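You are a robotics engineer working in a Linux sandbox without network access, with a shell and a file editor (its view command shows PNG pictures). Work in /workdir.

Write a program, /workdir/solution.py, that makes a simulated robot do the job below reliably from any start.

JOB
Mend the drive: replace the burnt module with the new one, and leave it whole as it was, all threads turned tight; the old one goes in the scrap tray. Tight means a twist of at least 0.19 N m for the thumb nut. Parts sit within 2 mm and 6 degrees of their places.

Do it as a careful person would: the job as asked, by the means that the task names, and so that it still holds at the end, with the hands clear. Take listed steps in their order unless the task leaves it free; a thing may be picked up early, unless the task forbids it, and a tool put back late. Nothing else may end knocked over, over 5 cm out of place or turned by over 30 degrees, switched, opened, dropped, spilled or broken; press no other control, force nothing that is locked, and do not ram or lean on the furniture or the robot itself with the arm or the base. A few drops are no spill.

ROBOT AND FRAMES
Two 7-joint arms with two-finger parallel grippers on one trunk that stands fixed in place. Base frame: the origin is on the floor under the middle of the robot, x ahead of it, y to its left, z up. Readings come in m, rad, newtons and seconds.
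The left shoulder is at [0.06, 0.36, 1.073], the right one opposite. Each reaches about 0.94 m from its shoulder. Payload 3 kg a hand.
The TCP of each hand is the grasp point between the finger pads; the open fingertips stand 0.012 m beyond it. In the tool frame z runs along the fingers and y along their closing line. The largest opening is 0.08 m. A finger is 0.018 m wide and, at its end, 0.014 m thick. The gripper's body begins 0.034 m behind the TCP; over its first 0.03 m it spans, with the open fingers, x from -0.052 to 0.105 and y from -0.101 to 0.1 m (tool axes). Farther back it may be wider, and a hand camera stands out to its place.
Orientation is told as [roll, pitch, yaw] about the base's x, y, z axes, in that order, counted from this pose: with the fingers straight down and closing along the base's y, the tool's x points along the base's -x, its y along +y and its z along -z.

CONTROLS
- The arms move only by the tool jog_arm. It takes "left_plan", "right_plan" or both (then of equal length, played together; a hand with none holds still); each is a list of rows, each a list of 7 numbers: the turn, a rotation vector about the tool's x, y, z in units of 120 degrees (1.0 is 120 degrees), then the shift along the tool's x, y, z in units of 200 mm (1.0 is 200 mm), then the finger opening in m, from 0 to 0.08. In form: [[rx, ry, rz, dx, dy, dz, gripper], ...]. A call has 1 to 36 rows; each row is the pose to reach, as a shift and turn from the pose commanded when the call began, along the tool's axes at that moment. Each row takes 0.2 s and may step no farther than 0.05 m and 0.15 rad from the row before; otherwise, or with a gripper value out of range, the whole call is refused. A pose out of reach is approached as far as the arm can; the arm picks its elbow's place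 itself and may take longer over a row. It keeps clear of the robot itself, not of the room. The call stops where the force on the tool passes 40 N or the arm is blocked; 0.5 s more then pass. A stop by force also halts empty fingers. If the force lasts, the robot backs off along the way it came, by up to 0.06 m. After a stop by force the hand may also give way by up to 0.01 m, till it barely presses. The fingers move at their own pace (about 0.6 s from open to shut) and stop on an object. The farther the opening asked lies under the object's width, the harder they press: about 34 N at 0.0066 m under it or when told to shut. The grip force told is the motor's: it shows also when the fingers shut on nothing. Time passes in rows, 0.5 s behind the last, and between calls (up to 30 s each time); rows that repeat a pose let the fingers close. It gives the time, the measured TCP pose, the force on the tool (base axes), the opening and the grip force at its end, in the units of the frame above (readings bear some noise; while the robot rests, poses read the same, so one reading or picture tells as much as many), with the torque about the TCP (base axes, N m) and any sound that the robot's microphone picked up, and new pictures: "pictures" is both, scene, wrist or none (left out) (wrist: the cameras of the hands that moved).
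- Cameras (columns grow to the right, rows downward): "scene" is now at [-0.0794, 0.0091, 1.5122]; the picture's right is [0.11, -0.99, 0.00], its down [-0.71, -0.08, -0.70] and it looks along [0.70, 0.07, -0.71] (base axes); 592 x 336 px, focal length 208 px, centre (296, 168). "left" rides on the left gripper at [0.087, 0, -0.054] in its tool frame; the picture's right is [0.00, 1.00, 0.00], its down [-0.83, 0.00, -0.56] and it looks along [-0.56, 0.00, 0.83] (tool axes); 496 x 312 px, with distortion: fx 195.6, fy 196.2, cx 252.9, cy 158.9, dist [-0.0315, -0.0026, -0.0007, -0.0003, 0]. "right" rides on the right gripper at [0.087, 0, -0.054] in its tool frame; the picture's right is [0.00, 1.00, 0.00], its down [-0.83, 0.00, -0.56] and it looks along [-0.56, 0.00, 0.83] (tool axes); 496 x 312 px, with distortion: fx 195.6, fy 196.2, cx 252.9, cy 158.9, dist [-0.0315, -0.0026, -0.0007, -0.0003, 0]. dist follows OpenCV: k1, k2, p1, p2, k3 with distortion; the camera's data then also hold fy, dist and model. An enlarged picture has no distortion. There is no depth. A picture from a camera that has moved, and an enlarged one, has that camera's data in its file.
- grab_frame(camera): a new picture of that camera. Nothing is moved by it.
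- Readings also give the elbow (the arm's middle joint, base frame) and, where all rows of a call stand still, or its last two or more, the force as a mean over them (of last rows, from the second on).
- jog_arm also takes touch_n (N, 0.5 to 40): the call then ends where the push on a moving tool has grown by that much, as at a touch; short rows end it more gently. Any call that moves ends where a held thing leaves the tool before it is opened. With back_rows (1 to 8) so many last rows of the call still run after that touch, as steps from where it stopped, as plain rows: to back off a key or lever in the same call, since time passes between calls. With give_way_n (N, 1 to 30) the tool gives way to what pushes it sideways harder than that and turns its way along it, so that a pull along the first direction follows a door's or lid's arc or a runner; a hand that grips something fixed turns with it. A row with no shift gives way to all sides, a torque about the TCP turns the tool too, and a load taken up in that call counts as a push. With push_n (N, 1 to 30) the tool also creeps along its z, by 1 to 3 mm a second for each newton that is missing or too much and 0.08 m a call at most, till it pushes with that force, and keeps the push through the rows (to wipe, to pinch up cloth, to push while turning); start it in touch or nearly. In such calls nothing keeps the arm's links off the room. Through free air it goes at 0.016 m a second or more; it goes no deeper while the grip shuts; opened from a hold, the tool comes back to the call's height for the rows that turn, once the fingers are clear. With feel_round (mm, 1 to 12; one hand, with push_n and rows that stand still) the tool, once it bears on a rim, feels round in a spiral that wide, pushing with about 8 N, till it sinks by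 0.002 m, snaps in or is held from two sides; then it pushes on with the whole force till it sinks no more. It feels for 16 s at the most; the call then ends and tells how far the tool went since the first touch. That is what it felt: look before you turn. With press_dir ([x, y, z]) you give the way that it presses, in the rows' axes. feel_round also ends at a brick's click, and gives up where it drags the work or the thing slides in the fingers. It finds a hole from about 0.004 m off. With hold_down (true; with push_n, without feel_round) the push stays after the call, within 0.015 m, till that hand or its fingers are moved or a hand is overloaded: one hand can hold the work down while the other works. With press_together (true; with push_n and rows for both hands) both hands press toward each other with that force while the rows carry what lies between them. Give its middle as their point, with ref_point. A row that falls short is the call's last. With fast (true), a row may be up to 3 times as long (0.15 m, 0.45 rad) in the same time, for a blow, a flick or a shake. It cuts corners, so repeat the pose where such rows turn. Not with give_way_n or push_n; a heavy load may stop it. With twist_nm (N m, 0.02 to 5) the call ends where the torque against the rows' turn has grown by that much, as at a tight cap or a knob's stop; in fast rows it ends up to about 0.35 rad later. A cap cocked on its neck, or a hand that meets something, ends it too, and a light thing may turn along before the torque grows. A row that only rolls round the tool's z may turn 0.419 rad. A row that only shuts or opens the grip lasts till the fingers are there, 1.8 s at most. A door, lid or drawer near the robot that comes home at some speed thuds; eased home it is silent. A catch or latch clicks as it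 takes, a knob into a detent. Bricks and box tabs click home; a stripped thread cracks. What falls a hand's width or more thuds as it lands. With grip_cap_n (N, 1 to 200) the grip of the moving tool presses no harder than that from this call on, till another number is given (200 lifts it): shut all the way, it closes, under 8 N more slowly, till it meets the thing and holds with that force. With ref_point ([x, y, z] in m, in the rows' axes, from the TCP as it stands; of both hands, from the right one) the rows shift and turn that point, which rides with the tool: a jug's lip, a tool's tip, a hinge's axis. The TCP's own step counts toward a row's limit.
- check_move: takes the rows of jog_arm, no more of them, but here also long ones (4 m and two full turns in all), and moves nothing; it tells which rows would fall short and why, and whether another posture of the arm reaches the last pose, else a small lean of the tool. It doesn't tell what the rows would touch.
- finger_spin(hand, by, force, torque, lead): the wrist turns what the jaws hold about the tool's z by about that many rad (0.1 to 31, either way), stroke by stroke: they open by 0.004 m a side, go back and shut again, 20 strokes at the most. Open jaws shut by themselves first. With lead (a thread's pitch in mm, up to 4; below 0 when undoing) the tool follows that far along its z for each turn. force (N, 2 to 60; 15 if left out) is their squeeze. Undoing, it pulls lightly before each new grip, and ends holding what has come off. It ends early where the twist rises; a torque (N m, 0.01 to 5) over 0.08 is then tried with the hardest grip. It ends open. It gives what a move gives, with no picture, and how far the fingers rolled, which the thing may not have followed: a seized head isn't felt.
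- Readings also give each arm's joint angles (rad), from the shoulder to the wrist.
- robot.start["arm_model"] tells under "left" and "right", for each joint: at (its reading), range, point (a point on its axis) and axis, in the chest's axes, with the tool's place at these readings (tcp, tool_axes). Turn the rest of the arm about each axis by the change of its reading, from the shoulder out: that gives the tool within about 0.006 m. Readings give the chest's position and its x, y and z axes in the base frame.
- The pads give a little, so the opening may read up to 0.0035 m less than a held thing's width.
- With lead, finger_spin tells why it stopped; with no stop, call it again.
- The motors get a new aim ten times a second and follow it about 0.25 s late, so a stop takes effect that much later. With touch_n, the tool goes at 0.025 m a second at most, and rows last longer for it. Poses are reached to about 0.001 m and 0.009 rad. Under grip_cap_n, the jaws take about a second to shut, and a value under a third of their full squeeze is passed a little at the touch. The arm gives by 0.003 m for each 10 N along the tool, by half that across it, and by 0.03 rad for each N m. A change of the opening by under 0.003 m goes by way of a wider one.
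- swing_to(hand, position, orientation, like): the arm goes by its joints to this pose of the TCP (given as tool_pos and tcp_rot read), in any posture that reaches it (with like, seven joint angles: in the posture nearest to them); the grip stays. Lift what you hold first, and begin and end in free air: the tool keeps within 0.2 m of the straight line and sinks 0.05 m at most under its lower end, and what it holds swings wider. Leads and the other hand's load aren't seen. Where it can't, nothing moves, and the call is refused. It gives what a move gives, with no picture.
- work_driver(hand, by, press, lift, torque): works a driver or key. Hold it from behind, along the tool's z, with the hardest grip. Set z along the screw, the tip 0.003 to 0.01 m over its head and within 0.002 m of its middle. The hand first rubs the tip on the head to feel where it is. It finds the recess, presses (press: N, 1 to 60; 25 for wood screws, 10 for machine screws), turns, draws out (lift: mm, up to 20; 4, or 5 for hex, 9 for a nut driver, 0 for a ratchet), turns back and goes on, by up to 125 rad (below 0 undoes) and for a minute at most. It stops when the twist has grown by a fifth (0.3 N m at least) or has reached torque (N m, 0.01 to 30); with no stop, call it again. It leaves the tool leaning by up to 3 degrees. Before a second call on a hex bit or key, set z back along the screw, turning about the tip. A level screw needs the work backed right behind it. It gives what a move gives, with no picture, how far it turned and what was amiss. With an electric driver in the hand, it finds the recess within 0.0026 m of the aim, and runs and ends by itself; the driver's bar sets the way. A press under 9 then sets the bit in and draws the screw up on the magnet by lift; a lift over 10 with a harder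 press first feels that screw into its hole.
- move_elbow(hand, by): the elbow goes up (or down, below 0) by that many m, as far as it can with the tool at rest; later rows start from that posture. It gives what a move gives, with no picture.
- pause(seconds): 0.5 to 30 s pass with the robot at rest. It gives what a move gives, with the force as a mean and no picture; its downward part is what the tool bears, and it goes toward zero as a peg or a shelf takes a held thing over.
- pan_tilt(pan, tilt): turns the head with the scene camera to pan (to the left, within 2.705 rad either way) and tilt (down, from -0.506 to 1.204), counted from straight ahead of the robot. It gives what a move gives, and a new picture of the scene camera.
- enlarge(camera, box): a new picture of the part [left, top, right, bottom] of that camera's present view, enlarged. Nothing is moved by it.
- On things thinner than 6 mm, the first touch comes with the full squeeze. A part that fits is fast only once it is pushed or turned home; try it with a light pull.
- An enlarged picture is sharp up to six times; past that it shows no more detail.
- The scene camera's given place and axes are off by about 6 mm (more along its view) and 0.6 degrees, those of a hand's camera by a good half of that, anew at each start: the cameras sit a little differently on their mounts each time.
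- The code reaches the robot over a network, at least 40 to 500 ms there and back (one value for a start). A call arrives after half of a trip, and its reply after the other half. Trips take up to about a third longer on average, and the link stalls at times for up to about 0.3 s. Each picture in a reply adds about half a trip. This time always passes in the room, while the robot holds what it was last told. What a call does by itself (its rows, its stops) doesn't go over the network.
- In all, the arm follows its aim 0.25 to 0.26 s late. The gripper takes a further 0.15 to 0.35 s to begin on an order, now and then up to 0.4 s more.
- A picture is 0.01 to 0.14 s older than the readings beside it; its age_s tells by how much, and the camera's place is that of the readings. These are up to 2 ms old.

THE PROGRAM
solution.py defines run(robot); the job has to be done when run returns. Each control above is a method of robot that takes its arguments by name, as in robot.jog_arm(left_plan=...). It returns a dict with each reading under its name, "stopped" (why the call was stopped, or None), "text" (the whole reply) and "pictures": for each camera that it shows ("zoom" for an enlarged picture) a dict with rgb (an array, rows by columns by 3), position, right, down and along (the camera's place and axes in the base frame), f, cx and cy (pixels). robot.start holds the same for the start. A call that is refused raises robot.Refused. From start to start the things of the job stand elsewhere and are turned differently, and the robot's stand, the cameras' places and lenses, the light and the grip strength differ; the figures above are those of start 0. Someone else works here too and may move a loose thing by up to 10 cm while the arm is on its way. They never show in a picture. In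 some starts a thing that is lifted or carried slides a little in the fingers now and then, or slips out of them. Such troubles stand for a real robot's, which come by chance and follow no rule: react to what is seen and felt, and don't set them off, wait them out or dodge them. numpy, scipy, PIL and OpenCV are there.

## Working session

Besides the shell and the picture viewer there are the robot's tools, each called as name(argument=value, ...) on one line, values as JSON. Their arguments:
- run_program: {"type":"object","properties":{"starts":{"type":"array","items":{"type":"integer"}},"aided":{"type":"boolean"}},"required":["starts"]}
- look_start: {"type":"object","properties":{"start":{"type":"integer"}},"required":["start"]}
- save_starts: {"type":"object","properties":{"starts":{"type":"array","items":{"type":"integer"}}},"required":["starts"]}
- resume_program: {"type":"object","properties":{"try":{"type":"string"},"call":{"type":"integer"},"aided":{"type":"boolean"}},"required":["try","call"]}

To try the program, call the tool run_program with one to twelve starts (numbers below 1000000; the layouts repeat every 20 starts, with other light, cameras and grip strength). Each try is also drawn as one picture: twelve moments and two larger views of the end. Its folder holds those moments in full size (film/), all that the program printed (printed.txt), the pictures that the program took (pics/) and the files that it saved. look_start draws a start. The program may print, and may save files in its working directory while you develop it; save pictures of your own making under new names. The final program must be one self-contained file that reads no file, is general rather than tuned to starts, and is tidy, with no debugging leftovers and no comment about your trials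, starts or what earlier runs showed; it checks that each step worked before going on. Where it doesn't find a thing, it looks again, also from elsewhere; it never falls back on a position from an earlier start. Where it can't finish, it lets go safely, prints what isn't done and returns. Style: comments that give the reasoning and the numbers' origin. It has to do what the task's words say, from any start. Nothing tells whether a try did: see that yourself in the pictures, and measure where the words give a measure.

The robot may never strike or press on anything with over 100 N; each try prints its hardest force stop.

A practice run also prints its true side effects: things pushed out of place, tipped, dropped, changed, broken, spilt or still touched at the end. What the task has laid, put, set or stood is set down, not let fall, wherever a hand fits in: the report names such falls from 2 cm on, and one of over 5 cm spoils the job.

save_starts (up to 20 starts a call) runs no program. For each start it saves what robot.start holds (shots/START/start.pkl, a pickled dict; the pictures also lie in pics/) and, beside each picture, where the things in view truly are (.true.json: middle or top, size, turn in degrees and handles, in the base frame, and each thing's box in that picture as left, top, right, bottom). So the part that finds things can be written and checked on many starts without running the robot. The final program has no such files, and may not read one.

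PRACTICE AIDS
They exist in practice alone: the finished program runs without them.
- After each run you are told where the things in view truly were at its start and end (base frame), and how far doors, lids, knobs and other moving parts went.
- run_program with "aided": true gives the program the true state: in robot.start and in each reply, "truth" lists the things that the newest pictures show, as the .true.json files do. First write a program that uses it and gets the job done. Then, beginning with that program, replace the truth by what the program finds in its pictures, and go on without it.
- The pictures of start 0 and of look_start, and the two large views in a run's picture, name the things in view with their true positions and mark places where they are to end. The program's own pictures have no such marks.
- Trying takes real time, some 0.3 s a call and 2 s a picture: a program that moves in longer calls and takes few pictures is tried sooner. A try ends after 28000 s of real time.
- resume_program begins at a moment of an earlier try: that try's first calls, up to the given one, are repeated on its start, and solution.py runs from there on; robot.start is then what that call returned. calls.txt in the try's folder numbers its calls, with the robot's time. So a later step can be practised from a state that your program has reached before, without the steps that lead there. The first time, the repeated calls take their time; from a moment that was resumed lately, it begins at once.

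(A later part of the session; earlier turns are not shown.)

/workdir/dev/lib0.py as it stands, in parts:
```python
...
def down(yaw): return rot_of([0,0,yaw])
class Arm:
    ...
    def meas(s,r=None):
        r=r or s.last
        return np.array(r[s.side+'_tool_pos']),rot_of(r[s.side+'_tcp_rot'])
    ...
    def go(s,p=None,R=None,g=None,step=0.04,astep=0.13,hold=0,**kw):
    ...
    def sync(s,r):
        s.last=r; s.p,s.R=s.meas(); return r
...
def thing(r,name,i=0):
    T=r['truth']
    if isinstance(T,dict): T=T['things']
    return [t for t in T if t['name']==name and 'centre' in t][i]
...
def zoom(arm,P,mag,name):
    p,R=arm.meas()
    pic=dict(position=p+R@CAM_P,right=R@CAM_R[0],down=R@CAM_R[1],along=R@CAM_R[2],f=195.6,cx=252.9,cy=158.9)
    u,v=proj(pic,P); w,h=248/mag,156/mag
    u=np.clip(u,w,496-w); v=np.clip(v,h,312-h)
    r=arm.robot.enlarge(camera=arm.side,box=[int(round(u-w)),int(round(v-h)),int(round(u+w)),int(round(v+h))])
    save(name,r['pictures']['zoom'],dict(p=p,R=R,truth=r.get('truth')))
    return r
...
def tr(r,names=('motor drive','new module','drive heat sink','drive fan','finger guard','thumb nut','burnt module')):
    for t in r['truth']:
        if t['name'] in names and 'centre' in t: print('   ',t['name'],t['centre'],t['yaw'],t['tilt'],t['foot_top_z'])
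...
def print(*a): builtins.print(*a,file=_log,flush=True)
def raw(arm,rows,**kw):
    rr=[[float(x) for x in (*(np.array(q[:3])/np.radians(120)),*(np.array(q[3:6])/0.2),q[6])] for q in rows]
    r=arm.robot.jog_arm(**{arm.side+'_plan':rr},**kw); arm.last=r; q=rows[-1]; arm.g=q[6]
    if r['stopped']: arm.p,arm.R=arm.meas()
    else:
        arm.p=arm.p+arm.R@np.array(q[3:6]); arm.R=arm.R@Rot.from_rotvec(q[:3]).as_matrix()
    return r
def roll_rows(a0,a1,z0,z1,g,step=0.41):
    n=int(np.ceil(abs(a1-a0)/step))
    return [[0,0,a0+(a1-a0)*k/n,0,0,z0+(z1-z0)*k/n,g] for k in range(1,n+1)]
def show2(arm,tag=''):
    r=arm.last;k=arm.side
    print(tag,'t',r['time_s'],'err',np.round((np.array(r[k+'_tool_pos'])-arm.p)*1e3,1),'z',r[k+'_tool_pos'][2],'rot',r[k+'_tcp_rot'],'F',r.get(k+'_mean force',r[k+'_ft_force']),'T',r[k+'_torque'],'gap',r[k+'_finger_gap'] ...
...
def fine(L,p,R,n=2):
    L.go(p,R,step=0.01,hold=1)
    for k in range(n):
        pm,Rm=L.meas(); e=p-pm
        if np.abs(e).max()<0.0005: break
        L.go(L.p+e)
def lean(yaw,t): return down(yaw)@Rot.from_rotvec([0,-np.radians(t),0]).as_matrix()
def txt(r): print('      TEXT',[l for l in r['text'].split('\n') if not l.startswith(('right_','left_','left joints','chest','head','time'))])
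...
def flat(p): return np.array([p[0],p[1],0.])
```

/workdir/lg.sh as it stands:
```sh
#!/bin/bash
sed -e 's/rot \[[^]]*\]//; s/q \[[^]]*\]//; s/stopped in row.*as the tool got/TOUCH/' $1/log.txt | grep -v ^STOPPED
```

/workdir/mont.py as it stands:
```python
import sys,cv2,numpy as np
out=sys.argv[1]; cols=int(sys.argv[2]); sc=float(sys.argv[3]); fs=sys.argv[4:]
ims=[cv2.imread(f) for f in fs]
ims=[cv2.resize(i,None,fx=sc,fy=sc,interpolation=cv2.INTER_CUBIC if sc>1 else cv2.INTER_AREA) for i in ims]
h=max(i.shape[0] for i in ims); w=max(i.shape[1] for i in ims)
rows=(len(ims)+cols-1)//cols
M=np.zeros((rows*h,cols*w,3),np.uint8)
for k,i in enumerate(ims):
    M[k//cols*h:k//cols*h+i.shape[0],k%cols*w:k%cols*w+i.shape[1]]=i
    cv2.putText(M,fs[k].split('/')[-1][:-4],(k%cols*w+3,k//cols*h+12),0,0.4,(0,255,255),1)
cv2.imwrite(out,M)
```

```bash
cd /workdir; d=runs/016_start3; ./lg.sh $d | cut -c1-150; tail -3 $d/calls.txt; python mont.py v/a.png 4 0.8 $d/{burnt_held,tray,new_table,new_held,new_over,sink_before,sink_table,sink_held,sink_over,fan_table,fan_over,guard_table,guard_over,nut_before,nut_held,nut_over}.png 2>&1 | tail -1
```

```text
at t 229.1 err [-0.2 -0.5  1.5] z 0.7799  F [0.5, -0.6, 0.6] T [-0.01, 0.01, 0.01] gap 0.0467 0.0  None []
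grip t 231.5 err [-0.3 -0.5  1.4] z 0.7798  F [-0.17, 0.07, 0.18] T [-0.02, 0.01, -0.03] gap 0.0388 37.3  None []
tray t 239.1 err [0. 0. 0.] z 0.7639  F [-0.7, -1.1, 1.1] T [-0.01, 0.0, 0.03] gap 0.0388 37.2  TOUCH []
    burnt module [0.558, -0.092, 0.751] 166.0 0 [0.744, 0.758]
    scrap tray [0.558, -0.093, 0.752] 166.0 0 [0.74, 0.765]
    new module [0.445, 0.008, 0.755] -60.0 0 [0.748, 0.762]
at t 252.1 err [-0.4  0.1 -0.3] z 0.7665  F [-0.3, -0.3, -0.8] T [0.06, -0.02, -0.04] gap 0.0498 0.1  None []
grip t 254.9 err [-0.3  0.2 -0.3] z 0.7665  F [0.11, -0.01, 0.27] T [0.03, -0.01, -0.03] gap 0.0388 36.9  None []
    new module [0.489, -0.024, 0.751] -69.0 166 [0.739, 0.763]
    new module [0.489, -0.024, 0.751] -69.0 166 [0.739, 0.763]
seat t 271.9 err [-0.3 -0.2  1.8] z 0.7772  F [-1.9, 0.4, 4.0] T [0.02, 0.0, -0.01] gap 0.0 28.4  None []
[-3.79414725e-05  9.55704741e-04 -1.07565707e-03]
    motor drive [0.765, 0.139, 0.787] -129.0 0 [0.74, 0.833]
    new module [0.489, -0.024, 0.751] -69.0 166 [0.739, 0.763]
    drive heat sink [0.748, 0.33, 0.752] -45.0 0 [0.74, 0.764]
    drive fan [0.688, 0.272, 0.747] -45.0 0 [0.74, 0.755]
    finger guard [0.633, 0.216, 0.745] -45.0 0 [0.74, 0.75]
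    thumb nut [0.544, 0.127, 0.747] -132.0 0 [0.74, 0.755]
    thumb nut [0.583, 0.166, 0.747] -138.0 0 [0.74, 0.755]
    burnt module [0.558, -0.092, 0.751] 166.0 0 [0.744, 0.758]
    drive heat sink [0.748, 0.33, 0.752] -45.0 0 [0.74, 0.764]
at t 284.8 err [ 0.4 -0.5 -0.3] z 0.7591  F [0.6, 0.7, 0.0] T [0.0, -0.02, 0.01] gap 0.0648 0.1  None []
grip t 287.4 err [ 0.4 -0.5 -0.3] z 0.7591  F [-0.32, -0.08, 0.01] T [0.0, 0.0, 0.01] gap 0.0498 36.7  None []
    drive heat sink [0.747, 0.331, 0.874] -45.0 0 [0.861, 0.886]
[ 0.00026847 -0.00026881  0.0071011 ]
over t 295.7 err [ 0.5 -1.  -1.3] z 0.8571  F [0.1, -0.2, -0.7] T [0.02, 0.04, -0.03] gap 0.0498 37.1  None []
    motor drive [0.765, 0.139, 0.787] -129.0 0 [0.74, 0.833]
    drive heat sink [0.767, 0.139, 0.85] 51.0 0 [0.838, 0.862]
enter t 297.9 err [-0.2 -0.9  0. ] z 0.8444  F [0.1, 0.4, -0.9] T [0.01, 0.01, 0.06] gap 0.0498 37.0  None []
seat t 301.3 err [ 0.1 -1.2  0.1] z 0.7921  F [-0.6, -0.3, -0.8] T [0.03, 0.0, -0.01] gap 0.0498 37.1  None []
-0.0018999999999999954
    motor drive [0.766, 0.139, 0.787] -129.0 0 [0.74, 0.833]
    new module [0.489, -0.024, 0.751] -69.0 166 [0.739, 0.763]
    drive heat sink [0.766, 0.139, 0.776] 51.0 0 [0.764, 0.788]
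    drive fan [0.688, 0.272, 0.747] -45.0 0 [0.74, 0.755]
    finger guard [0.633, 0.216, 0.745] -45.0 0 [0.74, 0.75]
    thumb nut [0.544, 0.127, 0.747] -132.0 0 [0.74, 0.755]
    thumb nut [0.583, 0.166, 0.747] -138.0 0 [0.74, 0.755]
    burnt module [0.558, -0.092, 0.751] 166.0 0 [0.744, 0.758]
    drive fan [0.688, 0.272, 0.747] -45.0 0 [0.74, 0.755]
at t 315.1 err [-0.2 -0.9  0.6] z 0.7537  F [0.6, -0.4, -0.2] T [0.02, 0.01, -0.02] gap 0.0647 0.1  None []
grip t 317.8 err [-0.2 -0.9  0.6] z 0.7537  F [-0.09, 0.05, -0.24] T [0.03, 0.01, -0.03] gap 0.0493 36.8  None []
    drive fan [0.687, 0.272, 0.868] -45.0 0 [0.861, 0.876]
[-0.00014828  0.00012846  0.00610012]
over t 325.3 err [ 0.3 -0.5 -0.3] z 0.8519  F [0.9, -0.5, -0.4] T [0.04, 0.0, 0.0] gap 0.0493 37.1  None []
    motor drive [0.766, 0.139, 0.787] -129.0 0 [0.74, 0.833]
    drive fan [0.766, 0.139, 0.846] 51.0 0 [0.838, 0.853]
enter t 327.6 err [-0.3 -0.6 -0.1] z 0.8381  F [0.5, 0.4, 0.1] T [0.0, -0.01, -0.02] gap 0.0493 36.9  None []
seat t 329.8 err [-0.1 -0.6 -0.4] z 0.8091  F [0.0, 1.1, -0.7] T [0.0, -0.02, 0.02] gap 0.0493 37.0  None []
-0.002400000000000001
    motor drive [0.766, 0.139, 0.787] -129.0 0 [0.74, 0.833]
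    new module [0.489, -0.024, 0.751] -69.0 166 [0.739, 0.763]
    drive heat sink [0.766, 0.139, 0.776] 51.0 0 [0.764, 0.788]
    drive fan [0.766, 0.139, 0.795] 51.0 0 [0.788, 0.803]
    finger guard [0.633, 0.216, 0.745] -45.0 0 [0.74, 0.75]
    thumb nut [0.544, 0.127, 0.747] -132.0 0 [0.74, 0.755]
    thumb nut [0.583, 0.166, 0.747] -138.0 0 [0.74, 0.755]
    burnt module [0.558, -0.092, 0.751] 166.0 0 [0.744, 0.758]
    finger guard [0.633, 0.216, 0.745] -45.0 0 [0.74, 0.75]
at t 344.6 err [ 0.1 -1.5 -0.3] z 0.7534  F [-0.1, 0.7, 0.0] T [0.0, -0.02, -0.01] gap 0.0654 0.1  None []
grip t 347.2 err [ 0.1 -1.5 -0.2] z 0.7535  F [0.02, 0.25, 0.08] T [0.0, 0.03, 0.01] gap 0.0494 37.2  None []
    finger guard [0.632, 0.216, 0.864] -45.0 0 [0.859, 0.869]
[-0.00040667 -0.00018552  0.00870001]
over t 355.4 err [ 0.1 -2.2 -0.6] z 0.8517  F [-0.2, 0.8, 0.7] T [0.05, -0.01, 0.01] gap 0.0494 37.0  None []
    motor drive [0.766, 0.139, 0.787] -129.0 0 [0.74, 0.833]
    finger guard [0.766, 0.139, 0.843] 51.0 0 [0.838, 0.849]
enter t 357.7 err [0. 0. 0.] z 0.8463  F [-0.8, -0.2, 1.1] T [-0.01, 0.01, -0.02] gap 0.0494 36.6  TOUCH []
seat t 359.3 err [0. 0. 0.] z 0.836  F [-0.5, -1.0, -0.8] T [0.01, 0.01, 0.0] gap 0.0494 37.1  TOUCH []
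0.00950000000000002
    motor drive [0.766, 0.139, 0.787] -129.0 0 [0.74, 0.833]
    new module [0.489, -0.024, 0.751] -69.0 166 [0.739, 0.763]
    drive heat sink [0.766, 0.139, 0.776] 51.0 0 [0.764, 0.788]
    drive fan [0.766, 0.139, 0.795] 51.0 0 [0.788, 0.803]
    finger guard [0.765, 0.139, 0.808] 51.0 0 [0.803, 0.813]
    thumb nut [0.544, 0.127, 0.747] -132.0 0 [0.74, 0.755]
    thumb nut [0.583, 0.166, 0.747] -138.0 0 [0.74, 0.755]
    burnt module [0.558, -0.092, 0.751] 166.0 0 [0.744, 0.758]
    thumb nut [0.544, 0.127, 0.747] -132.0 0 [0.74, 0.755]
    thumb nut [0.583, 0.166, 0.747] -138.0 0 [0.74, 0.755]
at t 373.7 err [ 1.1  1.2 -1. ] z 0.754  F [0.2, -0.6, -0.6] T [0.0, 0.02, 0.02] gap 0.0401 0.1  None []
grip t 375.8 err [ 1.1  1.2 -1. ] z 0.754  F [0.18, 0.19, 0.15] T [-0.03, 0.0, 0.01] gap 0.0252 36.4  None []
    thumb nut [0.544, 0.127, 0.747] -132.0 0 [0.74, 0.755]
    thumb nut [0.581, 0.166, 0.858] -138.0 0 [0.851, 0.866]
    thumb nut [0.544, 0.127, 0.747] -132.0 0 [0.74, 0.755]
    thumb nut [0.789, 0.166, 0.846] -24.0 0 [0.839, 0.854]
over t 383.5 err [ 0.8  0.7 -0.5] z 0.8526  F [0.4, 0.8, 0.1] T [0.02, 0.01, -0.01] gap 0.0252 36.7  None []
249 382.8 s jog_arm
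250 383.5 s jog_arm
251 383.6 s enlarge
```

```bash
cd /workdir; d=runs/016_start3; grep -n STOPPED $d/log.txt | cut -c1-220; sed -n 141,160p $d/calls.txt; python mont.py v/a.png 4 0.8 $d/{burnt_held,tray,new_table,new_held,new_over,sink_before,sink_table,sink_held,sink_over,fan_table,fan_over,guard_table,guard_over,nut_before,nut_held,nut_over}.png 2>&1 | tail -1
```

```text
3:STOPPED stopped in row 5 (left hand): the force on the tool changed by as much as was asked; the commanded pose now lies on the row's line, as far along as the tool got
10:STOPPED stopped in row 3 (left hand): the held thing left the tool; the commanded pose is now the measured one
15:STOPPED stopped in row 1 (left hand): the force on the tool passed its limit at 40 N (the readings are from after the stop); the commanded pose is now the measured one
70:STOPPED stopped in row 8 (left hand): the force on the tool changed by as much as was asked; the commanded pose now lies on the row's line, as far along as the tool got
72:STOPPED stopped in row 5 (left hand): the force on the tool changed by as much as was asked; the commanded pose now lies on the row's line, as far along as the tool got
141 246.6 s jog_arm
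142 246.7 s enlarge
143 248.0 s jog_arm
144 249.8 s jog_arm
145 250.5 s jog_arm
146 252.1 s jog_arm
147 254.0 s jog_arm
148 254.9 s jog_arm
149 256.1 s jog_arm
150 258.2 s jog_arm
151 258.2 s enlarge
152 261.7 s jog_arm
153 261.8 s enlarge
154 264.3 s jog_arm
155 265.1 s jog_arm
156 267.4 s jog_arm
157 268.4 s jog_arm
158 269.1 s jog_arm
159 269.9 s jog_arm
160 271.9 s jog_arm
```

View /workdir/v/a.png

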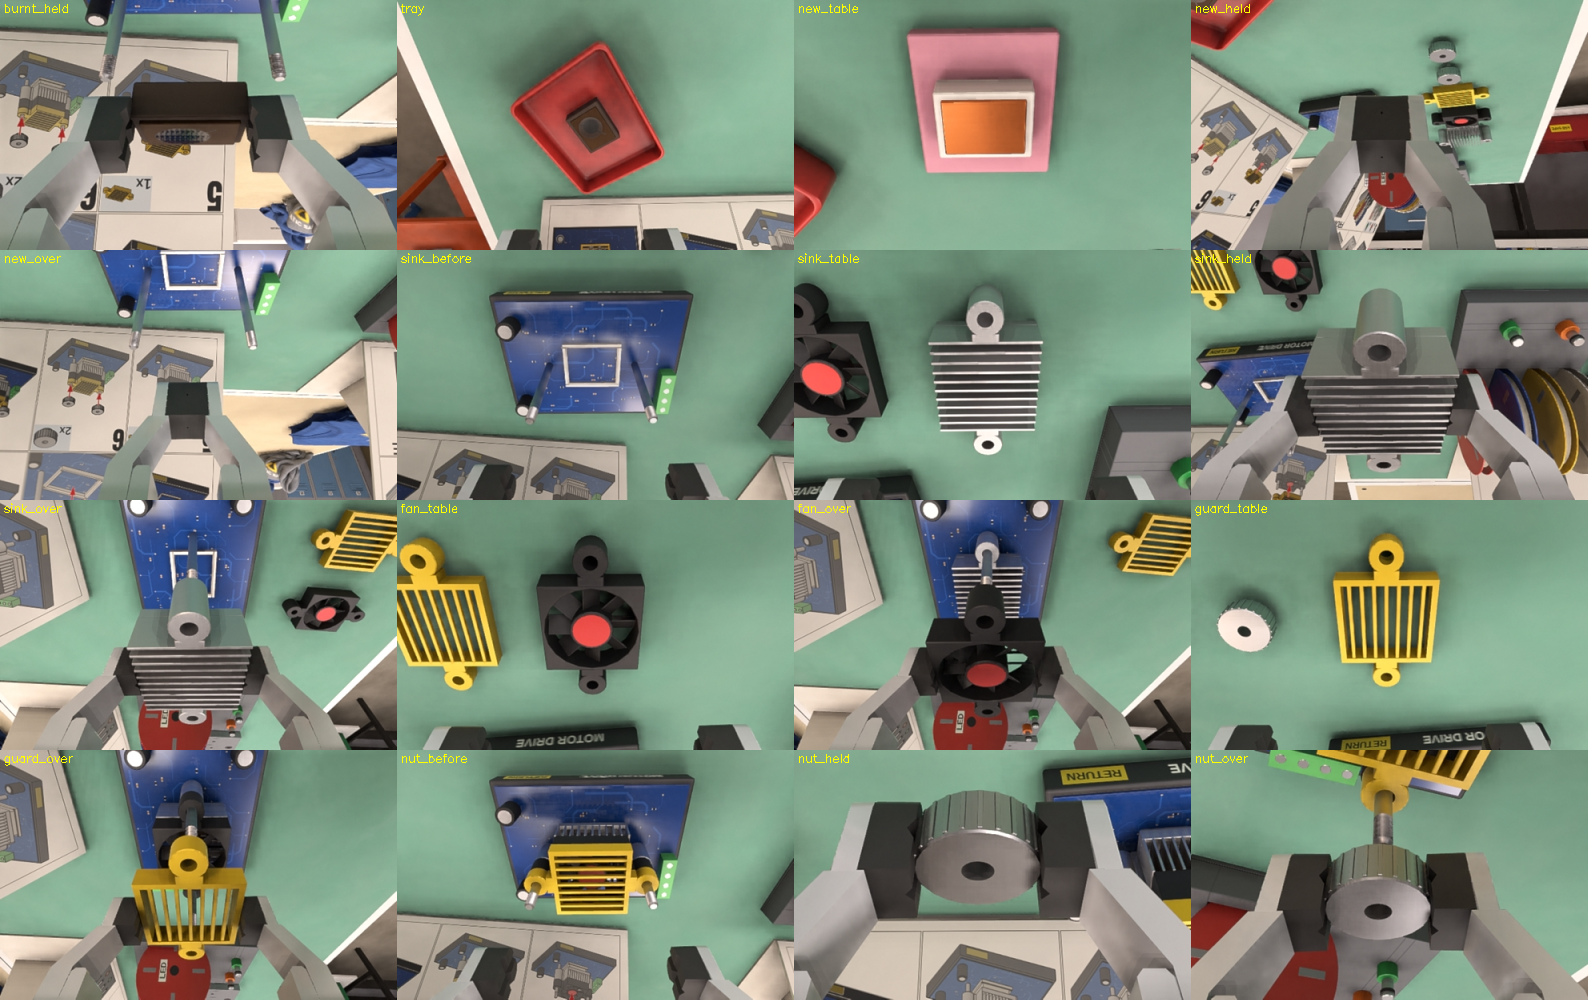

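```bash
cd /workdir; cat > dev/e13.py <<'EOF'
def run(robot):
    L=Arm(robot,'left'); L.g=0.0
    tr(zoom(L,L.p,2.5,'s0'),('new module',))
    for k in range(1,9):
        L.go(L.p+Z*0.013,step=0.013); show2(L,'lift'); tr(zoom(L,L.p,2.5,f's{k}'),('new module',))
    for k in range(4):
        L.go(L.p+Z*0.1*(-1)**k); show2(L,'shake'); tr(zoom(L,L.p,2.5,f't{k}'),('new module',))
EOF
cat dev/lib0.py dev/e13.py > solution.py
```

```text
(no output)
```

resume_program(try="runs/016_start3", call=148, aided=true)

```text
start 3: the program ran to its end; ended at 269 s after 25 calls; force stops 0; side effects: wj module is still touched; picture: runs/017_start3/film.png
truly, at the start (base frame, m): motor drive middle [0.768, 0.138, 0.787], turned -129.0 degrees; new module middle [0.445, 0.008, 0.755], turned -60.0 degrees; drive heat sink middle [0.768, 0.138, 0.786], turned -129.0 degrees; drive fan middle [0.768, 0.138, 0.805], turned -129.0 degrees; finger guard middle [0.768, 0.138, 0.818], turned -129.0 degrees; thumb nut middle [0.791, 0.166, 0.83], turned -129.0 degrees; thumb nut middle [0.746, 0.11, 0.83], turned -129.0 degrees; scrap tray top [0.558, -0.093, 0.744], turned 166.0 degrees; scrap tray middle [0.558, -0.093, 0.752], turned 166.0 degrees; spares plate middle [0.445, 0.008, 0.744], turned -150.0 degrees; motor drive leaflet middle [0.798, -0.119, 0.873], turned -135.0 degrees
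truly, at the end (base frame, m): motor drive middle [0.766, 0.139, 0.787], turned -129.0 degrees; new module middle [0.448, 0.008, 0.858], turned -60.0 degrees; drive heat sink middle [0.748, 0.33, 0.752], turned -45.0 degrees; drive fan middle [0.688, 0.272, 0.747], turned -45.0 degrees; finger guard middle [0.633, 0.216, 0.745], turned -45.0 degrees; thumb nut middle [0.544, 0.127, 0.747], turned -132.0 degrees; thumb nut middle [0.583, 0.166, 0.747], turned -138.0 degrees; burnt module middle [0.558, -0.092, 0.751], turned 166.0 degrees; scrap tray top [0.558, -0.093, 0.744], turned 166.0 degrees; spares plate middle [0.445, 0.008, 0.744], turned -150.0 degrees; scrap tray middle [0.558, -0.093, 0.752], turned 166.0 degrees; motor drive leaflet middle [0.798, -0.119, 0.873], turned -135.0 degrees
```

```bash
cd /workdir; d=runs/017_start3; ./lg.sh $d | cut -c1-200;  python mont.py v/a.png 3 0.7 $d/s?.png 2>&1 | tail -1
```

```text
    new module [0.445, 0.008, 0.755] -59.0 0 [0.748, 0.762]
lift t 255.9 err [ 0.1 -0.6 -0. ] z 0.7797  F [-0.2, -0.2, 0.0] T [-0.01, 0.01, -0.02] gap 0.0389 37.0  None []
    new module [0.446, 0.007, 0.768] -60.0 0 [0.761, 0.775]
lift t 257.0 err [-0.2 -0.9 -0.8] z 0.7919  F [-0.6, -0.5, 0.0] T [-0.03, 0.01, 0.0] gap 0.0389 36.9  None []
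    new module [0.445, 0.007, 0.78] -59.0 0 [0.773, 0.787]
lift t 258.1 err [-0.6 -0.8 -0.2] z 0.8055  F [-0.2, -0.8, 0.3] T [0.03, 0.03, -0.01] gap 0.0389 36.8  None []
    new module [0.445, 0.007, 0.794] -59.0 0 [0.787, 0.801]
lift t 259.1 err [-0.6 -0.8 -0.9] z 0.8178  F [-0.2, 0.3, -0.2] T [0.0, 0.05, 0.02] gap 0.0389 37.1  None []
    new module [0.445, 0.007, 0.806] -59.0 0 [0.799, 0.813]
lift t 260.2 err [ 0.5 -0.6 -1.2] z 0.8305  F [-0.5, 0.7, -0.6] T [0.0, 0.0, -0.02] gap 0.0389 36.6  None []
    new module [0.446, 0.007, 0.819] -59.0 0 [0.812, 0.826]
lift t 261.2 err [ 0.4 -0.3 -1.5] z 0.8432  F [-0.6, -0.4, -0.8] T [0.0, 0.03, -0.02] gap 0.0389 37.0  None []
    new module [0.446, 0.007, 0.832] -59.0 0 [0.825, 0.839]
lift t 262.3 err [ 0.4  0.  -0.6] z 0.8571  F [0.6, 0.4, -0.3] T [-0.01, -0.02, 0.01] gap 0.0389 37.2  None []
    new module [0.446, 0.007, 0.846] -59.0 0 [0.839, 0.853]
lift t 263.4 err [ 0.6  0.1 -0.9] z 0.8698  F [0.8, 0.5, -1.1] T [-0.02, -0.02, 0.03] gap 0.0389 36.8  None []
    new module [0.446, 0.008, 0.858] -59.0 0 [0.851, 0.865]
shake t 264.6 err [ 0.5 -2.4 -0.8] z 0.9699  F [0.0, 0.4, -0.1] T [-0.01, 0.0, -0.01] gap 0.0389 36.6  None []
    new module [0.446, 0.005, 0.958] -60.0 0 [0.951, 0.966]
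shake t 265.9 err [ 0.  -0.2 -1.9] z 0.8688  F [0.0, 0.3, -1.5] T [0.0, -0.04, 0.02] gap 0.0389 36.5  None []
    new module [0.446, 0.007, 0.857] -60.0 0 [0.85, 0.864]
shake t 267.2 err [ 0.6 -1.2 -2.4] z 0.9683  F [0.8, -0.4, 0.0] T [0.02, 0.01, -0.01] gap 0.0389 37.2  None []
    new module [0.446, 0.006, 0.957] -60.0 0 [0.949, 0.964]
shake t 268.4 err [ 2.1  0.4 -1. ] z 0.8697  F [-0.2, -0.1, -0.6] T [-0.01, 0.02, 0.03] gap 0.0389 37.2  None []
    new module [0.448, 0.008, 0.858] -60.0 0 [0.851, 0.865]
```

```bash
cd /workdir; cat > dev/e14.py <<'EOF'
def run(robot):
    L=Arm(robot,'left'); L.g=0.0
    c=np.array([0.7657,0.139,0.]); yaw=np.radians(-129); u=np.array([np.cos(yaw),np.sin(yaw),0])
    def pick(p,R,g,h):
        L.go(p+Z*h,R,g=g); fine(L,p+Z*0.015,R); L.go(L.p-Z*0.015,step=0.004,touch_n=6,hold=1); show2(L,'at')
        L.go(g=0.0); L.go(hold=1); show2(L,'grip'); return L.meas()[0]-p
    def mpose(c,y,zb):
        R=lean(y,17); tip=flat(c)+down(y)[:,0]*0.0142+Z*(zb+0.0068); return tip-R[:,2]*0.012,R
    y=yaw+np.pi/2; p,R=mpose(c,y,0.76)
    L.go(p+Z*0.10,R); tr(zoom(L,L.p,2,'new_held'),('new module',)); fine(L,p+Z*0.06,R); L.go(L.p-Z*0.045,step=0.01,touch_n=4)
    fine(L,p+Z*0.007,R); zoom(L,L.p,2,'new_over'); L.go(L.p-Z*0.009,step=0.0015,touch_n=10); show2(L,'seat'); print(L.meas()[0]-p)
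    L.go(g=0.047); L.go(L.p+Z*0.07,step=0.02)
    for name,s,h,tag in (('drive heat sink',[0.748,0.33],0.020,'sink'),('drive fan',[0.688,0.272],0.0135,'fan'),('finger guard',[0.633,0.216],0.0135,'guard')):
        zb={'sink':0.774,'fan':0.798,'guard':0.813}[tag]
        L.go(c+Z*0.88,down(yaw+np.pi/2),g=0.07,hold=1); r=zoom(L,c+Z*0.78,1.5,tag+'_before'); tr(r,('new module',))
        s=flat(s); R=down(-np.pi/4)
        L.go(s+Z*0.88,R); L.go(s+Z*0.83,R,hold=1)
        pick(s+Z*(0.74+h),R,0.065,0.06); L.go(L.p+Z*0.01,step=0.004); L.go(L.p+Z*0.11)
        r=zoom(L,L.p,1.6,tag+'_held'); t=thing(r,name); pm,Rm=L.meas(); off=Rm.T@(np.array(t['centre'])-pm); print(off)
        R=down(yaw); p=c-flat(R@[off[0],0,0])
        L.go(p+Z*(0.85+h),R); fine(L,p+Z*(0.838+h),R); show2(L,'over'); tr(zoom(L,L.p,1.3,tag+'_over'),(name,'motor drive'))
        L.go(L.p-Z*0.014,step=0.002,touch_n=10); show2(L,'enter')
        L.go([L.p[0],L.p[1],zb+h-0.002],step=0.004,touch_n=8); show2(L,'seat'); print(L.meas()[0][2]-zb-h)
        L.go(g=0.07); L.go(L.p+Z*0.06,step=0.02)
    L.go(c+Z*0.88,down(yaw+np.pi/2),g=0.07,hold=1); r=zoom(L,c+Z*0.8,1.5,'nut_before'); tr(r)
    s=flat([0.583,0.166]); R=down(-np.pi/4)
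    L.go(s+Z*0.88,R); L.go(s+Z*0.82,R,hold=1); tr(zoom(L,s+Z*0.75,3,'nut_table'),('thumb nut',))
    pick(s+Z*0.7545,R,0.04,0.04); L.go(L.p+Z*0.11,g=0.019); tr(zoom(L,L.p,3,'nut_held'),('thumb nut',))
    L.go(c-u*0.036+Z*0.865,down(1.2)); fine(L,c-u*0.036+Z*0.853,L.R); tr(zoom(L,L.p-Z*0.01,2.5,'nut_over'),('thumb nut',)); show2(L,'over')
    L.go(L.p-Z*0.012,step=0.0015,touch_n=6); show2(L,'touch'); tr(zoom(L,L.p-Z*0.01,2.5,'nut_touch'),('thumb nut',))
    for k in range(4):
        r=raw(L,roll_rows(0,1.0,0,0,0.019,0.25),push_n=4); L.sync(r); show2(L,'turn'); txt(r)
        tr(zoom(L,L.p-Z*0.01,2.5,f'nut_turn{k}'),('thumb nut','motor drive'))
    raw(L,[[0,0,0,0,0,-0.001*k,0.019] for k in (1,2,3,3,3)]); show2(L,'pull')
EOF
cat dev/lib0.py dev/e14.py > solution.py; tail -2 runs/017_start3/calls.txt
```

```text
172 268.4 s jog_arm
173 268.5 s enlarge
```

resume_program(try="runs/017_start3", call=173, aided=true)

```text
start 3: the program ran to its end; ended at 405 s after 108 calls; force stops 0; side effects: wj drive nut1 is still touched; picture: runs/018_start3/film.png
truly, at the start (base frame, m): motor drive middle [0.768, 0.138, 0.787], turned -129.0 degrees; new module middle [0.445, 0.008, 0.755], turned -60.0 degrees; drive heat sink middle [0.768, 0.138, 0.786], turned -129.0 degrees; drive fan middle [0.768, 0.138, 0.805], turned -129.0 degrees; finger guard middle [0.768, 0.138, 0.818], turned -129.0 degrees; thumb nut middle [0.791, 0.166, 0.83], turned -129.0 degrees; thumb nut middle [0.746, 0.11, 0.83], turned -129.0 degrees; scrap tray top [0.558, -0.093, 0.744], turned 166.0 degrees; scrap tray middle [0.558, -0.093, 0.752], turned 166.0 degrees; spares plate middle [0.445, 0.008, 0.744], turned -150.0 degrees; motor drive leaflet middle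 [0.798, -0.119, 0.873], turned -135.0 degrees
truly, at the end (base frame, m): motor drive middle [0.766, 0.139, 0.787], turned -129.0 degrees; new module middle [0.767, 0.139, 0.767], turned -129.0 degrees; drive heat sink middle [0.767, 0.139, 0.786], turned -129.0 degrees; drive fan middle [0.766, 0.138, 0.805], turned -129.0 degrees; finger guard middle [0.766, 0.138, 0.818], turned -129.0 degrees; thumb nut middle [0.544, 0.127, 0.747], turned -132.0 degrees; thumb nut middle [0.789, 0.167, 0.836], turned 106.0 degrees; burnt module middle [0.558, -0.092, 0.751], turned 166.0 degrees; scrap tray top [0.558, -0.093, 0.744], turned 166.0 degrees; mini reel middle [0.919, 0.285, 0.793], turned -135.0 degrees; mini reel middle [0.943, 0.309, 0.793], turned -135.0 degrees; placer nozzle middle [0.868, 0.371, 0.769], turned -135.0 degrees; reel stand middle [0.933, 0.343, 0.751], turned -135.0 degrees; mini reel middle [0.967, 0.333, 0.793], turned -135.0 degrees; motor drive leaflet middle [0.798, -0.119, 0.873], turned -135.0 degrees; mini reel middle [0.991, 0.357, 0.793], turned -135.0 degrees
```

```bash
cd /workdir; d=runs/018_start3; ./lg.sh $d | cut -c1-170; tail -14 $d/calls.txt
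```

```text
    new module [0.766, 0.137, 0.865] -129.0 3 [0.857, 0.873]
seat t 282.2 err [-1.6 -0.8  4.7] z 0.78  F [-2.5, -0.1, 5.3] T [-0.14, -0.1, -0.1] gap 0.0389 37.3  None []
[0.00056206 0.0001557  0.00172434]
    new module [0.766, 0.139, 0.767] -129.0 0 [0.76, 0.774]
at t 297.4 err [-1.2 -1.1  0.3] z 0.7603  F [-0.4, -1.6, 0.1] T [0.01, 0.0, -0.01] gap 0.065 0.0  None []
grip t 300.1 err [-1.3 -1.2  0.4] z 0.7604  F [-0.42, 0.31, -0.19] T [0.03, -0.01, -0.01] gap 0.0497 37.5  None []
[-1.80795885e-05 -4.06862725e-04  8.70081237e-03]
over t 308.3 err [-1.7 -0.9  0.7] z 0.8579  F [-0.8, -0.4, -1.4] T [-0.02, -0.01, 0.01] gap 0.0497 36.8  None []
    motor drive [0.766, 0.139, 0.787] -129.0 0 [0.74, 0.833]
    drive heat sink [0.766, 0.139, 0.849] -129.0 0 [0.837, 0.861]
enter t 310.5 err [-1.9 -0.8  1.1] z 0.8443  F [-0.1, -1.8, -2.0] T [0.0, 0.02, 0.01] gap 0.0497 37.3  None []
seat t 314.1 err [0. 0. 0.] z 0.7943  F [-1.4, -1.3, 0.7] T [0.0, -0.03, -0.01] gap 0.0497 37.0  TOUCH []
0.0002999999999999843
    new module [0.766, 0.139, 0.767] -129.0 0 [0.76, 0.774]
at t 328.7 err [ 0.7 -0.  -0.5] z 0.7531  F [-0.1, 0.3, 1.5] T [0.03, 0.0, -0.01] gap 0.0648 0.1  None []
grip t 331.3 err [ 0.6  0.1 -0.4] z 0.7532  F [-0.08, 0.14, -0.21] T [0.04, 0.03, 0.01] gap 0.0496 36.3  None []
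[4.40161591e-04 9.91779959e-06 5.29869412e-03]
over t 339.4 err [-0.3  0.5 -0.2] z 0.8516  F [0.1, -0.3, 0.5] T [0.01, -0.02, 0.02] gap 0.0496 36.9  None []
    motor drive [0.766, 0.139, 0.787] -129.0 0 [0.74, 0.833]
    drive fan [0.765, 0.139, 0.846] -129.0 0 [0.838, 0.854]
enter t 341.6 err [ 0.5 -0.1 -0.2] z 0.8376  F [-1.3, 2.0, 0.3] T [0.0, 0.05, -0.09] gap 0.0496 37.2  None []
seat t 343.8 err [0.3 0.6 1.6] z 0.8111  F [-0.1, 0.1, 3.2] T [-0.06, 0.03, 0.01] gap 0.0496 36.8  None []
-0.0003999999999999993
    new module [0.766, 0.139, 0.767] -129.0 0 [0.76, 0.774]
at t 358.4 err [0.1 0.6 0.2] z 0.754  F [0.3, -0.9, 0.2] T [-0.03, 0.04, 0.01] gap 0.0652 0.0  None []
grip t 361.0 err [0.1 0.6 0.3] z 0.7541  F [0.15, 0.07, 0.0] T [-0.01, -0.04, 0.01] gap 0.0494 36.5  None []
[-0.00129246  0.0001371   0.00959743]
over t 368.3 err [ 0.1  0.9 -0.7] z 0.8514  F [0.8, 0.4, 0.5] T [-0.01, -0.03, 0.0] gap 0.0488 35.3  None []
    motor drive [0.766, 0.139, 0.787] -129.0 0 [0.74, 0.833]
    finger guard [0.766, 0.139, 0.837] -129.0 1 [0.831, 0.843]
enter t 370.6 err [-0.1  0.7 -0.4] z 0.8377  F [-0.9, 0.3, -0.2] T [0.0, 0.02, 0.0] gap 0.0488 35.6  None []
seat t 372.0 err [0. 0. 0.] z 0.833  F [-0.1, 0.5, 1.0] T [-0.06, 0.0, -0.03] gap 0.0488 36.1  TOUCH []
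0.006500000000000018
    motor drive [0.766, 0.139, 0.787] -129.0 0 [0.74, 0.833]
    new module [0.766, 0.139, 0.767] -129.0 0 [0.76, 0.774]
    drive heat sink [0.766, 0.139, 0.786] -129.0 0 [0.774, 0.798]
    drive fan [0.766, 0.139, 0.805] -129.0 0 [0.798, 0.813]
    finger guard [0.766, 0.139, 0.818] -129.0 0 [0.813, 0.823]
    thumb nut [0.544, 0.127, 0.747] -132.0 0 [0.74, 0.755]
    thumb nut [0.583, 0.166, 0.747] -138.0 0 [0.74, 0.755]
    burnt module [0.558, -0.092, 0.751] 166.0 0 [0.744, 0.758]
    thumb nut [0.544, 0.127, 0.747] -132.0 0 [0.74, 0.755]
    thumb nut [0.583, 0.166, 0.747] -138.0 0 [0.74, 0.755]
at t 385.9 err [ 0.6 -0.2 -0.9] z 0.7547  F [-0.2, -0.2, 0.1] T [-0.03, 0.02, 0.01] gap 0.0398 0.1  None []
grip t 388.0 err [ 0.6 -0.2 -1. ] z 0.7546  F [-0.18, -0.28, -0.24] T [0.01, 0.0, 0.01] gap 0.0252 37.0  None []
    thumb nut [0.544, 0.127, 0.747] -132.0 0 [0.74, 0.755]
    thumb nut [0.583, 0.167, 0.858] -138.0 0 [0.851, 0.866]
    thumb nut [0.544, 0.127, 0.747] -132.0 0 [0.74, 0.755]
    thumb nut [0.788, 0.166, 0.846] -24.0 0 [0.838, 0.854]
over t 395.0 err [ 0.1  0.1 -0.9] z 0.8529  F [-1.0, 0.1, 0.3] T [0.01, 0.0, 0.03] gap 0.0252 37.2  None []
touch t 397.2 err [0. 0. 0.] z 0.8469  F [-0.5, 0.4, -0.7] T [0.03, 0.0, -0.02] gap 0.0252 36.9  TOUCH []
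    thumb nut [0.544, 0.127, 0.747] -132.0 0 [0.74, 0.755]
    thumb nut [0.789, 0.166, 0.84] -24.0 1 [0.832, 0.848]
turn t 398.7 err [0. 0. 0.] z 0.843  F [2.4, 2.4, 2.5] T [0.02, 0.07, 0.02] gap 0.0252 36.8  None []
      TEXT []
    motor drive [0.766, 0.139, 0.787] -129.0 0 [0.74, 0.833]
    thumb nut [0.544, 0.127, 0.747] -132.0 0 [0.74, 0.755]
    thumb nut [0.789, 0.167, 0.836] -82.0 0 [0.829, 0.844]
turn t 400.2 err [0. 0. 0.] z 0.8432  F [-0.8, 1.7, 2.0] T [0.02, 0.05, -0.02] gap 0.0252 37.1  None []
      TEXT []
    motor drive [0.766, 0.139, 0.787] -129.0 0 [0.74, 0.833]
    thumb nut [0.544, 0.127, 0.747] -132.0 0 [0.74, 0.755]
    thumb nut [0.789, 0.167, 0.836] -139.0 0 [0.829, 0.844]
turn t 401.6 err [0. 0. 0.] z 0.843  F [-1.5, 2.0, 3.5] T [0.02, 0.02, -0.07] gap 0.0252 37.0  None []
      TEXT []
    motor drive [0.766, 0.139, 0.787] -129.0 0 [0.74, 0.833]
    thumb nut [0.544, 0.127, 0.747] -132.0 0 [0.74, 0.755]
    thumb nut [0.789, 0.167, 0.836] 163.0 0 [0.828, 0.843]
turn t 403.1 err [0. 0. 0.] z 0.8429  F [-3.8, 2.3, 1.8] T [-0.03, 0.0, -0.02] gap 0.0252 37.0  None []
      TEXT []
    motor drive [0.766, 0.139, 0.787] -129.0 0 [0.74, 0.834]
    thumb nut [0.544, 0.127, 0.747] -132.0 0 [0.74, 0.755]
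    thumb nut [0.789, 0.167, 0.836] 106.0 0 [0.828, 0.843]
pull t 404.8 err [ 0. -0. -3.] z 0.8429  F [-2.94, 0.95, -2.92] T [0.0, -0.07, 0.05] gap 0.0252 37.1  None []
268 394.2 s jog_arm
269 395.0 s jog_arm
270 395.0 s enlarge
271 397.2 s jog_arm
272 397.3 s enlarge
273 398.7 s jog_arm
274 398.8 s enlarge
275 400.2 s jog_arm
276 400.2 s enlarge
277 401.6 s jog_arm
278 401.7 s enlarge
279 403.1 s jog_arm
280 403.1 s enlarge
281 404.8 s jog_arm
```

```bash
cd /workdir; cat > dev/e15.py <<'EOF'
def run(robot):
    L=Arm(robot,'left'); L.g=0.019
    c=np.array([0.7657,0.139,0.]); yaw=np.radians(-129); u=np.array([np.cos(yaw),np.sin(yaw),0])
    raw(L,[[0,0,0,0,0,0,0.034]]); 
    q7=L.last['left_joint angles'][6]; print(q7)
    raw(L,roll_rows(0,-(1.85-q7),0,0,0.034)); L.go(L.p*[1,1,0]+Z*0.8425); show2(L,'back')
    S=5.2
    for k in range(9):
        raw(L,[[0,0,0,0,0,0,0.019]])
        p,R=L.p,L.R
        r=raw(L,roll_rows(0,S,0,S/6283,0.019),twist_nm=0.12); show2(L,'turn'); 
        if r['stopped']: break
        raw(L,[[0,0,0,0,0,S*0/6283,0.034]]+roll_rows(0,-S,0,0,0.034))
    tr(zoom(L,L.p-Z*0.01,2.5,f'seat'),('thumb nut','motor drive'))
    raw(L,[[0,0,0,0,0,0,0.0]]*3); show2(L,'still')
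    for k in range(14):
        raw(L,[[0,0,0.04,0,0,0,0.0]]*3); show2(L,'step'); print('      yaw',L.last['left_tcp_rot'][2])
        tr(zoom(L,L.p-Z*0.01,2.5,f'seat'),('thumb nut','motor drive'))
        if abs(L.last['left_torque'][2])>0.7: break
EOF
cat dev/lib0.py dev/e15.py > solution.py
```

```text
(no output)
```

resume_program(try="runs/018_start3", call=280, aided=true)

```text
start 3: the program ran to its end; ended at 488 s after 56 calls; force stops 0; side effects: wj drive nut1 is still touched; picture: runs/019_start3/film.png
truly, at the start (base frame, m): motor drive middle [0.768, 0.138, 0.787], turned -129.0 degrees; new module middle [0.445, 0.008, 0.755], turned -60.0 degrees; drive heat sink middle [0.768, 0.138, 0.786], turned -129.0 degrees; drive fan middle [0.768, 0.138, 0.805], turned -129.0 degrees; finger guard middle [0.768, 0.138, 0.818], turned -129.0 degrees; thumb nut middle [0.791, 0.166, 0.83], turned -129.0 degrees; thumb nut middle [0.746, 0.11, 0.83], turned -129.0 degrees; scrap tray top [0.558, -0.093, 0.744], turned 166.0 degrees; scrap tray middle [0.558, -0.093, 0.752], turned 166.0 degrees; spares plate middle [0.445, 0.008, 0.744], turned -150.0 degrees; motor drive leaflet middle [0.798, -0.119, 0.873], turned -135.0 degrees
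truly, at the end (base frame, m): motor drive middle [0.767, 0.14, 0.787], turned -131.0 degrees; new module middle [0.767, 0.14, 0.767], turned -130.0 degrees; drive heat sink middle [0.767, 0.14, 0.786], turned -131.0 degrees; drive fan middle [0.767, 0.14, 0.806], turned -131.0 degrees; finger guard middle [0.767, 0.14, 0.818], turned -131.0 degrees; thumb nut middle [0.544, 0.127, 0.747], turned -132.0 degrees; thumb nut middle [0.791, 0.167, 0.83], turned 100.0 degrees; burnt module middle [0.558, -0.092, 0.751], turned 166.0 degrees; scrap tray top [0.558, -0.093, 0.744], turned 166.0 degrees; mini reel middle [0.919, 0.285, 0.793], turned -135.0 degrees; mini reel middle [0.943, 0.309, 0.793], turned -135.0 degrees; placer nozzle middle [0.868, 0.371, 0.769], turned -135.0 degrees; reel stand middle [0.933, 0.343, 0.751], turned -135.0 degrees; mini reel middle [0.967, 0.333, 0.793], turned -135.0 degrees; placer nozzle middle [0.904, 0.408, 0.769], turned -135.0 degrees; mini reel middle [0.991, 0.357, 0.793], turned -135.0 degrees
```

```bash
cd /workdir; d=runs/019_start3; ./lg.sh $d | grep -v 0.544 | cut -c1-260 | sed -e 's/err \[[^]]*\]//'
```

```text
-2.323
back t 408.4  z 0.8417  F [-0.1, 0.2, 0.0] T [0.03, 0.01, 0.01] gap 0.034 0.0  None []
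turn t 412.7  z 0.8398  F [3.7, 2.3, -0.8] T [0.0, 0.07, 0.0] gap 0.0233 23.9  None []
turn t 420.8  z 0.8388  F [2.9, -0.4, 0.3] T [0.02, -0.03, 0.0] gap 0.0249 32.3  None []
turn t 429.4  z 0.8381  F [1.3, 4.2, 0.6] T [-0.01, 0.01, -0.03] gap 0.0238 20.4  None []
turn t 437.5  z 0.8376  F [1.6, 2.4, 0.3] T [-0.08, -0.04, -0.02] gap 0.025 32.3  None []
turn t 445.6  z 0.8371  F [2.2, 3.1, 0.1] T [-0.12, 0.08, -0.01] gap 0.0237 20.7  None []
turn t 453.8  z 0.8361  F [-1.8, 3.2, -0.3] T [-0.05, -0.01, -0.03] gap 0.0248 32.4  None []
turn t 462.6  z 0.8353  F [-1.5, 3.1, 0.4] T [-0.01, 0.03, 0.05] gap 0.0237 22.5  None []
turn t 469.2  z 0.8353  F [-1.0, 0.7, 0.6] T [-0.07, -0.04, 0.0] gap 0.0249 32.8  stopped in row 4 (left hand): the torque grew by the amount asked; the commanded pose is now the measured one []
    motor drive [0.767, 0.14, 0.787] -131.0 0 [0.74, 0.833]
    thumb nut [0.79, 0.167, 0.83] 132.0 0 [0.823, 0.838]
still t 470.4  z 0.8353  F [-0.04, 0.28, 0.23] T [0.13, 0.02, -0.03] gap 0.0249 32.8  None []
step t 471.6  z 0.8353  F [-0.03, 0.21, 0.22] T [-0.02, -0.07, 0.08] gap 0.0249 33.2  None []
      yaw 0.012
    motor drive [0.767, 0.14, 0.787] -131.0 0 [0.74, 0.833]
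    thumb nut [0.79, 0.167, 0.83] 130.0 0 [0.823, 0.838]
step t 472.9  z 0.8353  F [0.23, 0.54, -0.15] T [-0.02, -0.07, 0.1] gap 0.0249 32.6  None []
      yaw -0.021
    motor drive [0.767, 0.14, 0.787] -131.0 0 [0.74, 0.833]
    thumb nut [0.79, 0.167, 0.83] 128.0 0 [0.823, 0.838]
step t 474.1  z 0.8353  F [-0.43, 0.2, 0.5] T [0.01, -0.03, 0.09] gap 0.0249 32.5  None []
      yaw -0.063
    motor drive [0.767, 0.14, 0.787] -131.0 0 [0.74, 0.833]
    thumb nut [0.79, 0.167, 0.83] 125.0 0 [0.823, 0.838]
step t 475.4  z 0.8353  F [0.2, 0.52, 0.37] T [0.04, 0.07, 0.04] gap 0.0249 33.4  None []
      yaw -0.106
    motor drive [0.767, 0.14, 0.787] -131.0 0 [0.74, 0.833]
    thumb nut [0.79, 0.167, 0.83] 123.0 0 [0.823, 0.838]
step t 476.7  z 0.8353  F [0.11, 0.03, 0.51] T [0.05, -0.02, 0.08] gap 0.0249 33.2  None []
      yaw -0.14
    motor drive [0.767, 0.14, 0.787] -131.0 0 [0.74, 0.833]
    thumb nut [0.79, 0.167, 0.83] 121.0 0 [0.823, 0.838]
step t 477.9  z 0.8353  F [-0.42, 0.56, 0.35] T [-0.01, -0.03, 0.11] gap 0.0249 32.7  None []
      yaw -0.183
    motor drive [0.767, 0.14, 0.787] -131.0 0 [0.74, 0.833]
    thumb nut [0.79, 0.167, 0.83] 118.0 0 [0.823, 0.838]
step t 479.2  z 0.8353  F [-1.39, 2.38, 0.51] T [0.03, 0.07, 0.11] gap 0.0249 33.5  None []
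      yaw -0.225
    motor drive [0.767, 0.14, 0.787] -131.0 0 [0.74, 0.833]
    thumb nut [0.79, 0.167, 0.83] 116.0 0 [0.822, 0.838]
step t 480.5  z 0.8354  F [-1.77, 2.54, 0.48] T [-0.01, -0.05, 0.07] gap 0.0249 33.2  None []
      yaw -0.262
    motor drive [0.767, 0.14, 0.787] -131.0 0 [0.74, 0.833]
    thumb nut [0.79, 0.167, 0.83] 114.0 0 [0.822, 0.838]
step t 481.8  z 0.8354  F [-1.6, 2.94, 0.56] T [0.01, 0.06, 0.12] gap 0.0249 32.5  None []
      yaw -0.304
    motor drive [0.767, 0.14, 0.787] -131.0 0 [0.74, 0.834]
    thumb nut [0.791, 0.167, 0.83] 111.0 0 [0.822, 0.838]
step t 483.1  z 0.8354  F [-0.62, 3.25, 0.4] T [0.12, -0.04, 0.08] gap 0.0249 32.4  None []
      yaw -0.344
    motor drive [0.767, 0.14, 0.787] -131.0 0 [0.74, 0.833]
    thumb nut [0.791, 0.167, 0.83] 109.0 0 [0.822, 0.838]
step t 484.3  z 0.8354  F [-0.79, 3.85, 0.66] T [-0.01, 0.0, 0.09] gap 0.0249 33.2  None []
      yaw -0.384
    motor drive [0.767, 0.14, 0.787] -131.0 0 [0.74, 0.834]
    thumb nut [0.791, 0.167, 0.83] 107.0 0 [0.822, 0.838]
step t 485.6  z 0.8354  F [-0.62, 3.87, 0.38] T [0.04, -0.04, 0.09] gap 0.0249 33.3  None []
      yaw -0.422
    motor drive [0.767, 0.14, 0.787] -131.0 0 [0.74, 0.834]
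    thumb nut [0.791, 0.167, 0.83] 105.0 0 [0.822, 0.837]
step t 486.8  z 0.8354  F [-1.0, 3.37, 0.55] T [-0.03, 0.03, 0.13] gap 0.0249 32.3  None []
      yaw -0.461
    motor drive [0.767, 0.14, 0.787] -131.0 0 [0.74, 0.833]
    thumb nut [0.791, 0.167, 0.83] 103.0 0 [0.822, 0.838]
step t 488.1  z 0.8354  F [-1.52, 3.03, 0.59] T [0.01, -0.07, 0.11] gap 0.0249 32.5  None []
      yaw -0.503
    motor drive [0.767, 0.14, 0.787] -131.0 0 [0.74, 0.833]
    thumb nut [0.791, 0.167, 0.83] 100.0 0 [0.822, 0.837]
```

```bash
cd /workdir; tail -1 runs/019_start3/calls.txt; cat > dev/e16.py <<'EOF'
def run(robot):
    L=Arm(robot,'left'); L.g=0.0
    print(L.last['left_joint angles'])
    for k in range(24):
        raw(L,[[0,0,0.1,0,0,0,0.0]]*3); T=[L.last['left_torque'][2]]
        for j in range(2): T.append(robot.pause(seconds=0.5)['left_torque'][2])
        r=zoom(L,L.p-Z*0.01,2.5,f'seat')
        print(k,'yaw',L.last['left_tcp_rot'][2],T,L.last['left_mean force'],[(t['yaw'],t['foot_top_z'][0]) for t in r['truth'] if t['name'] in('thumb nut','motor drive') and t['centre'][0]>0.7],[l for l in L.last['text'].split('\n') if 'hear' in l])
        if np.mean(T)>0.6: break
EOF
cat dev/lib0.py dev/e16.py > solution.py
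```

```text
336 488.2 s enlarge
```

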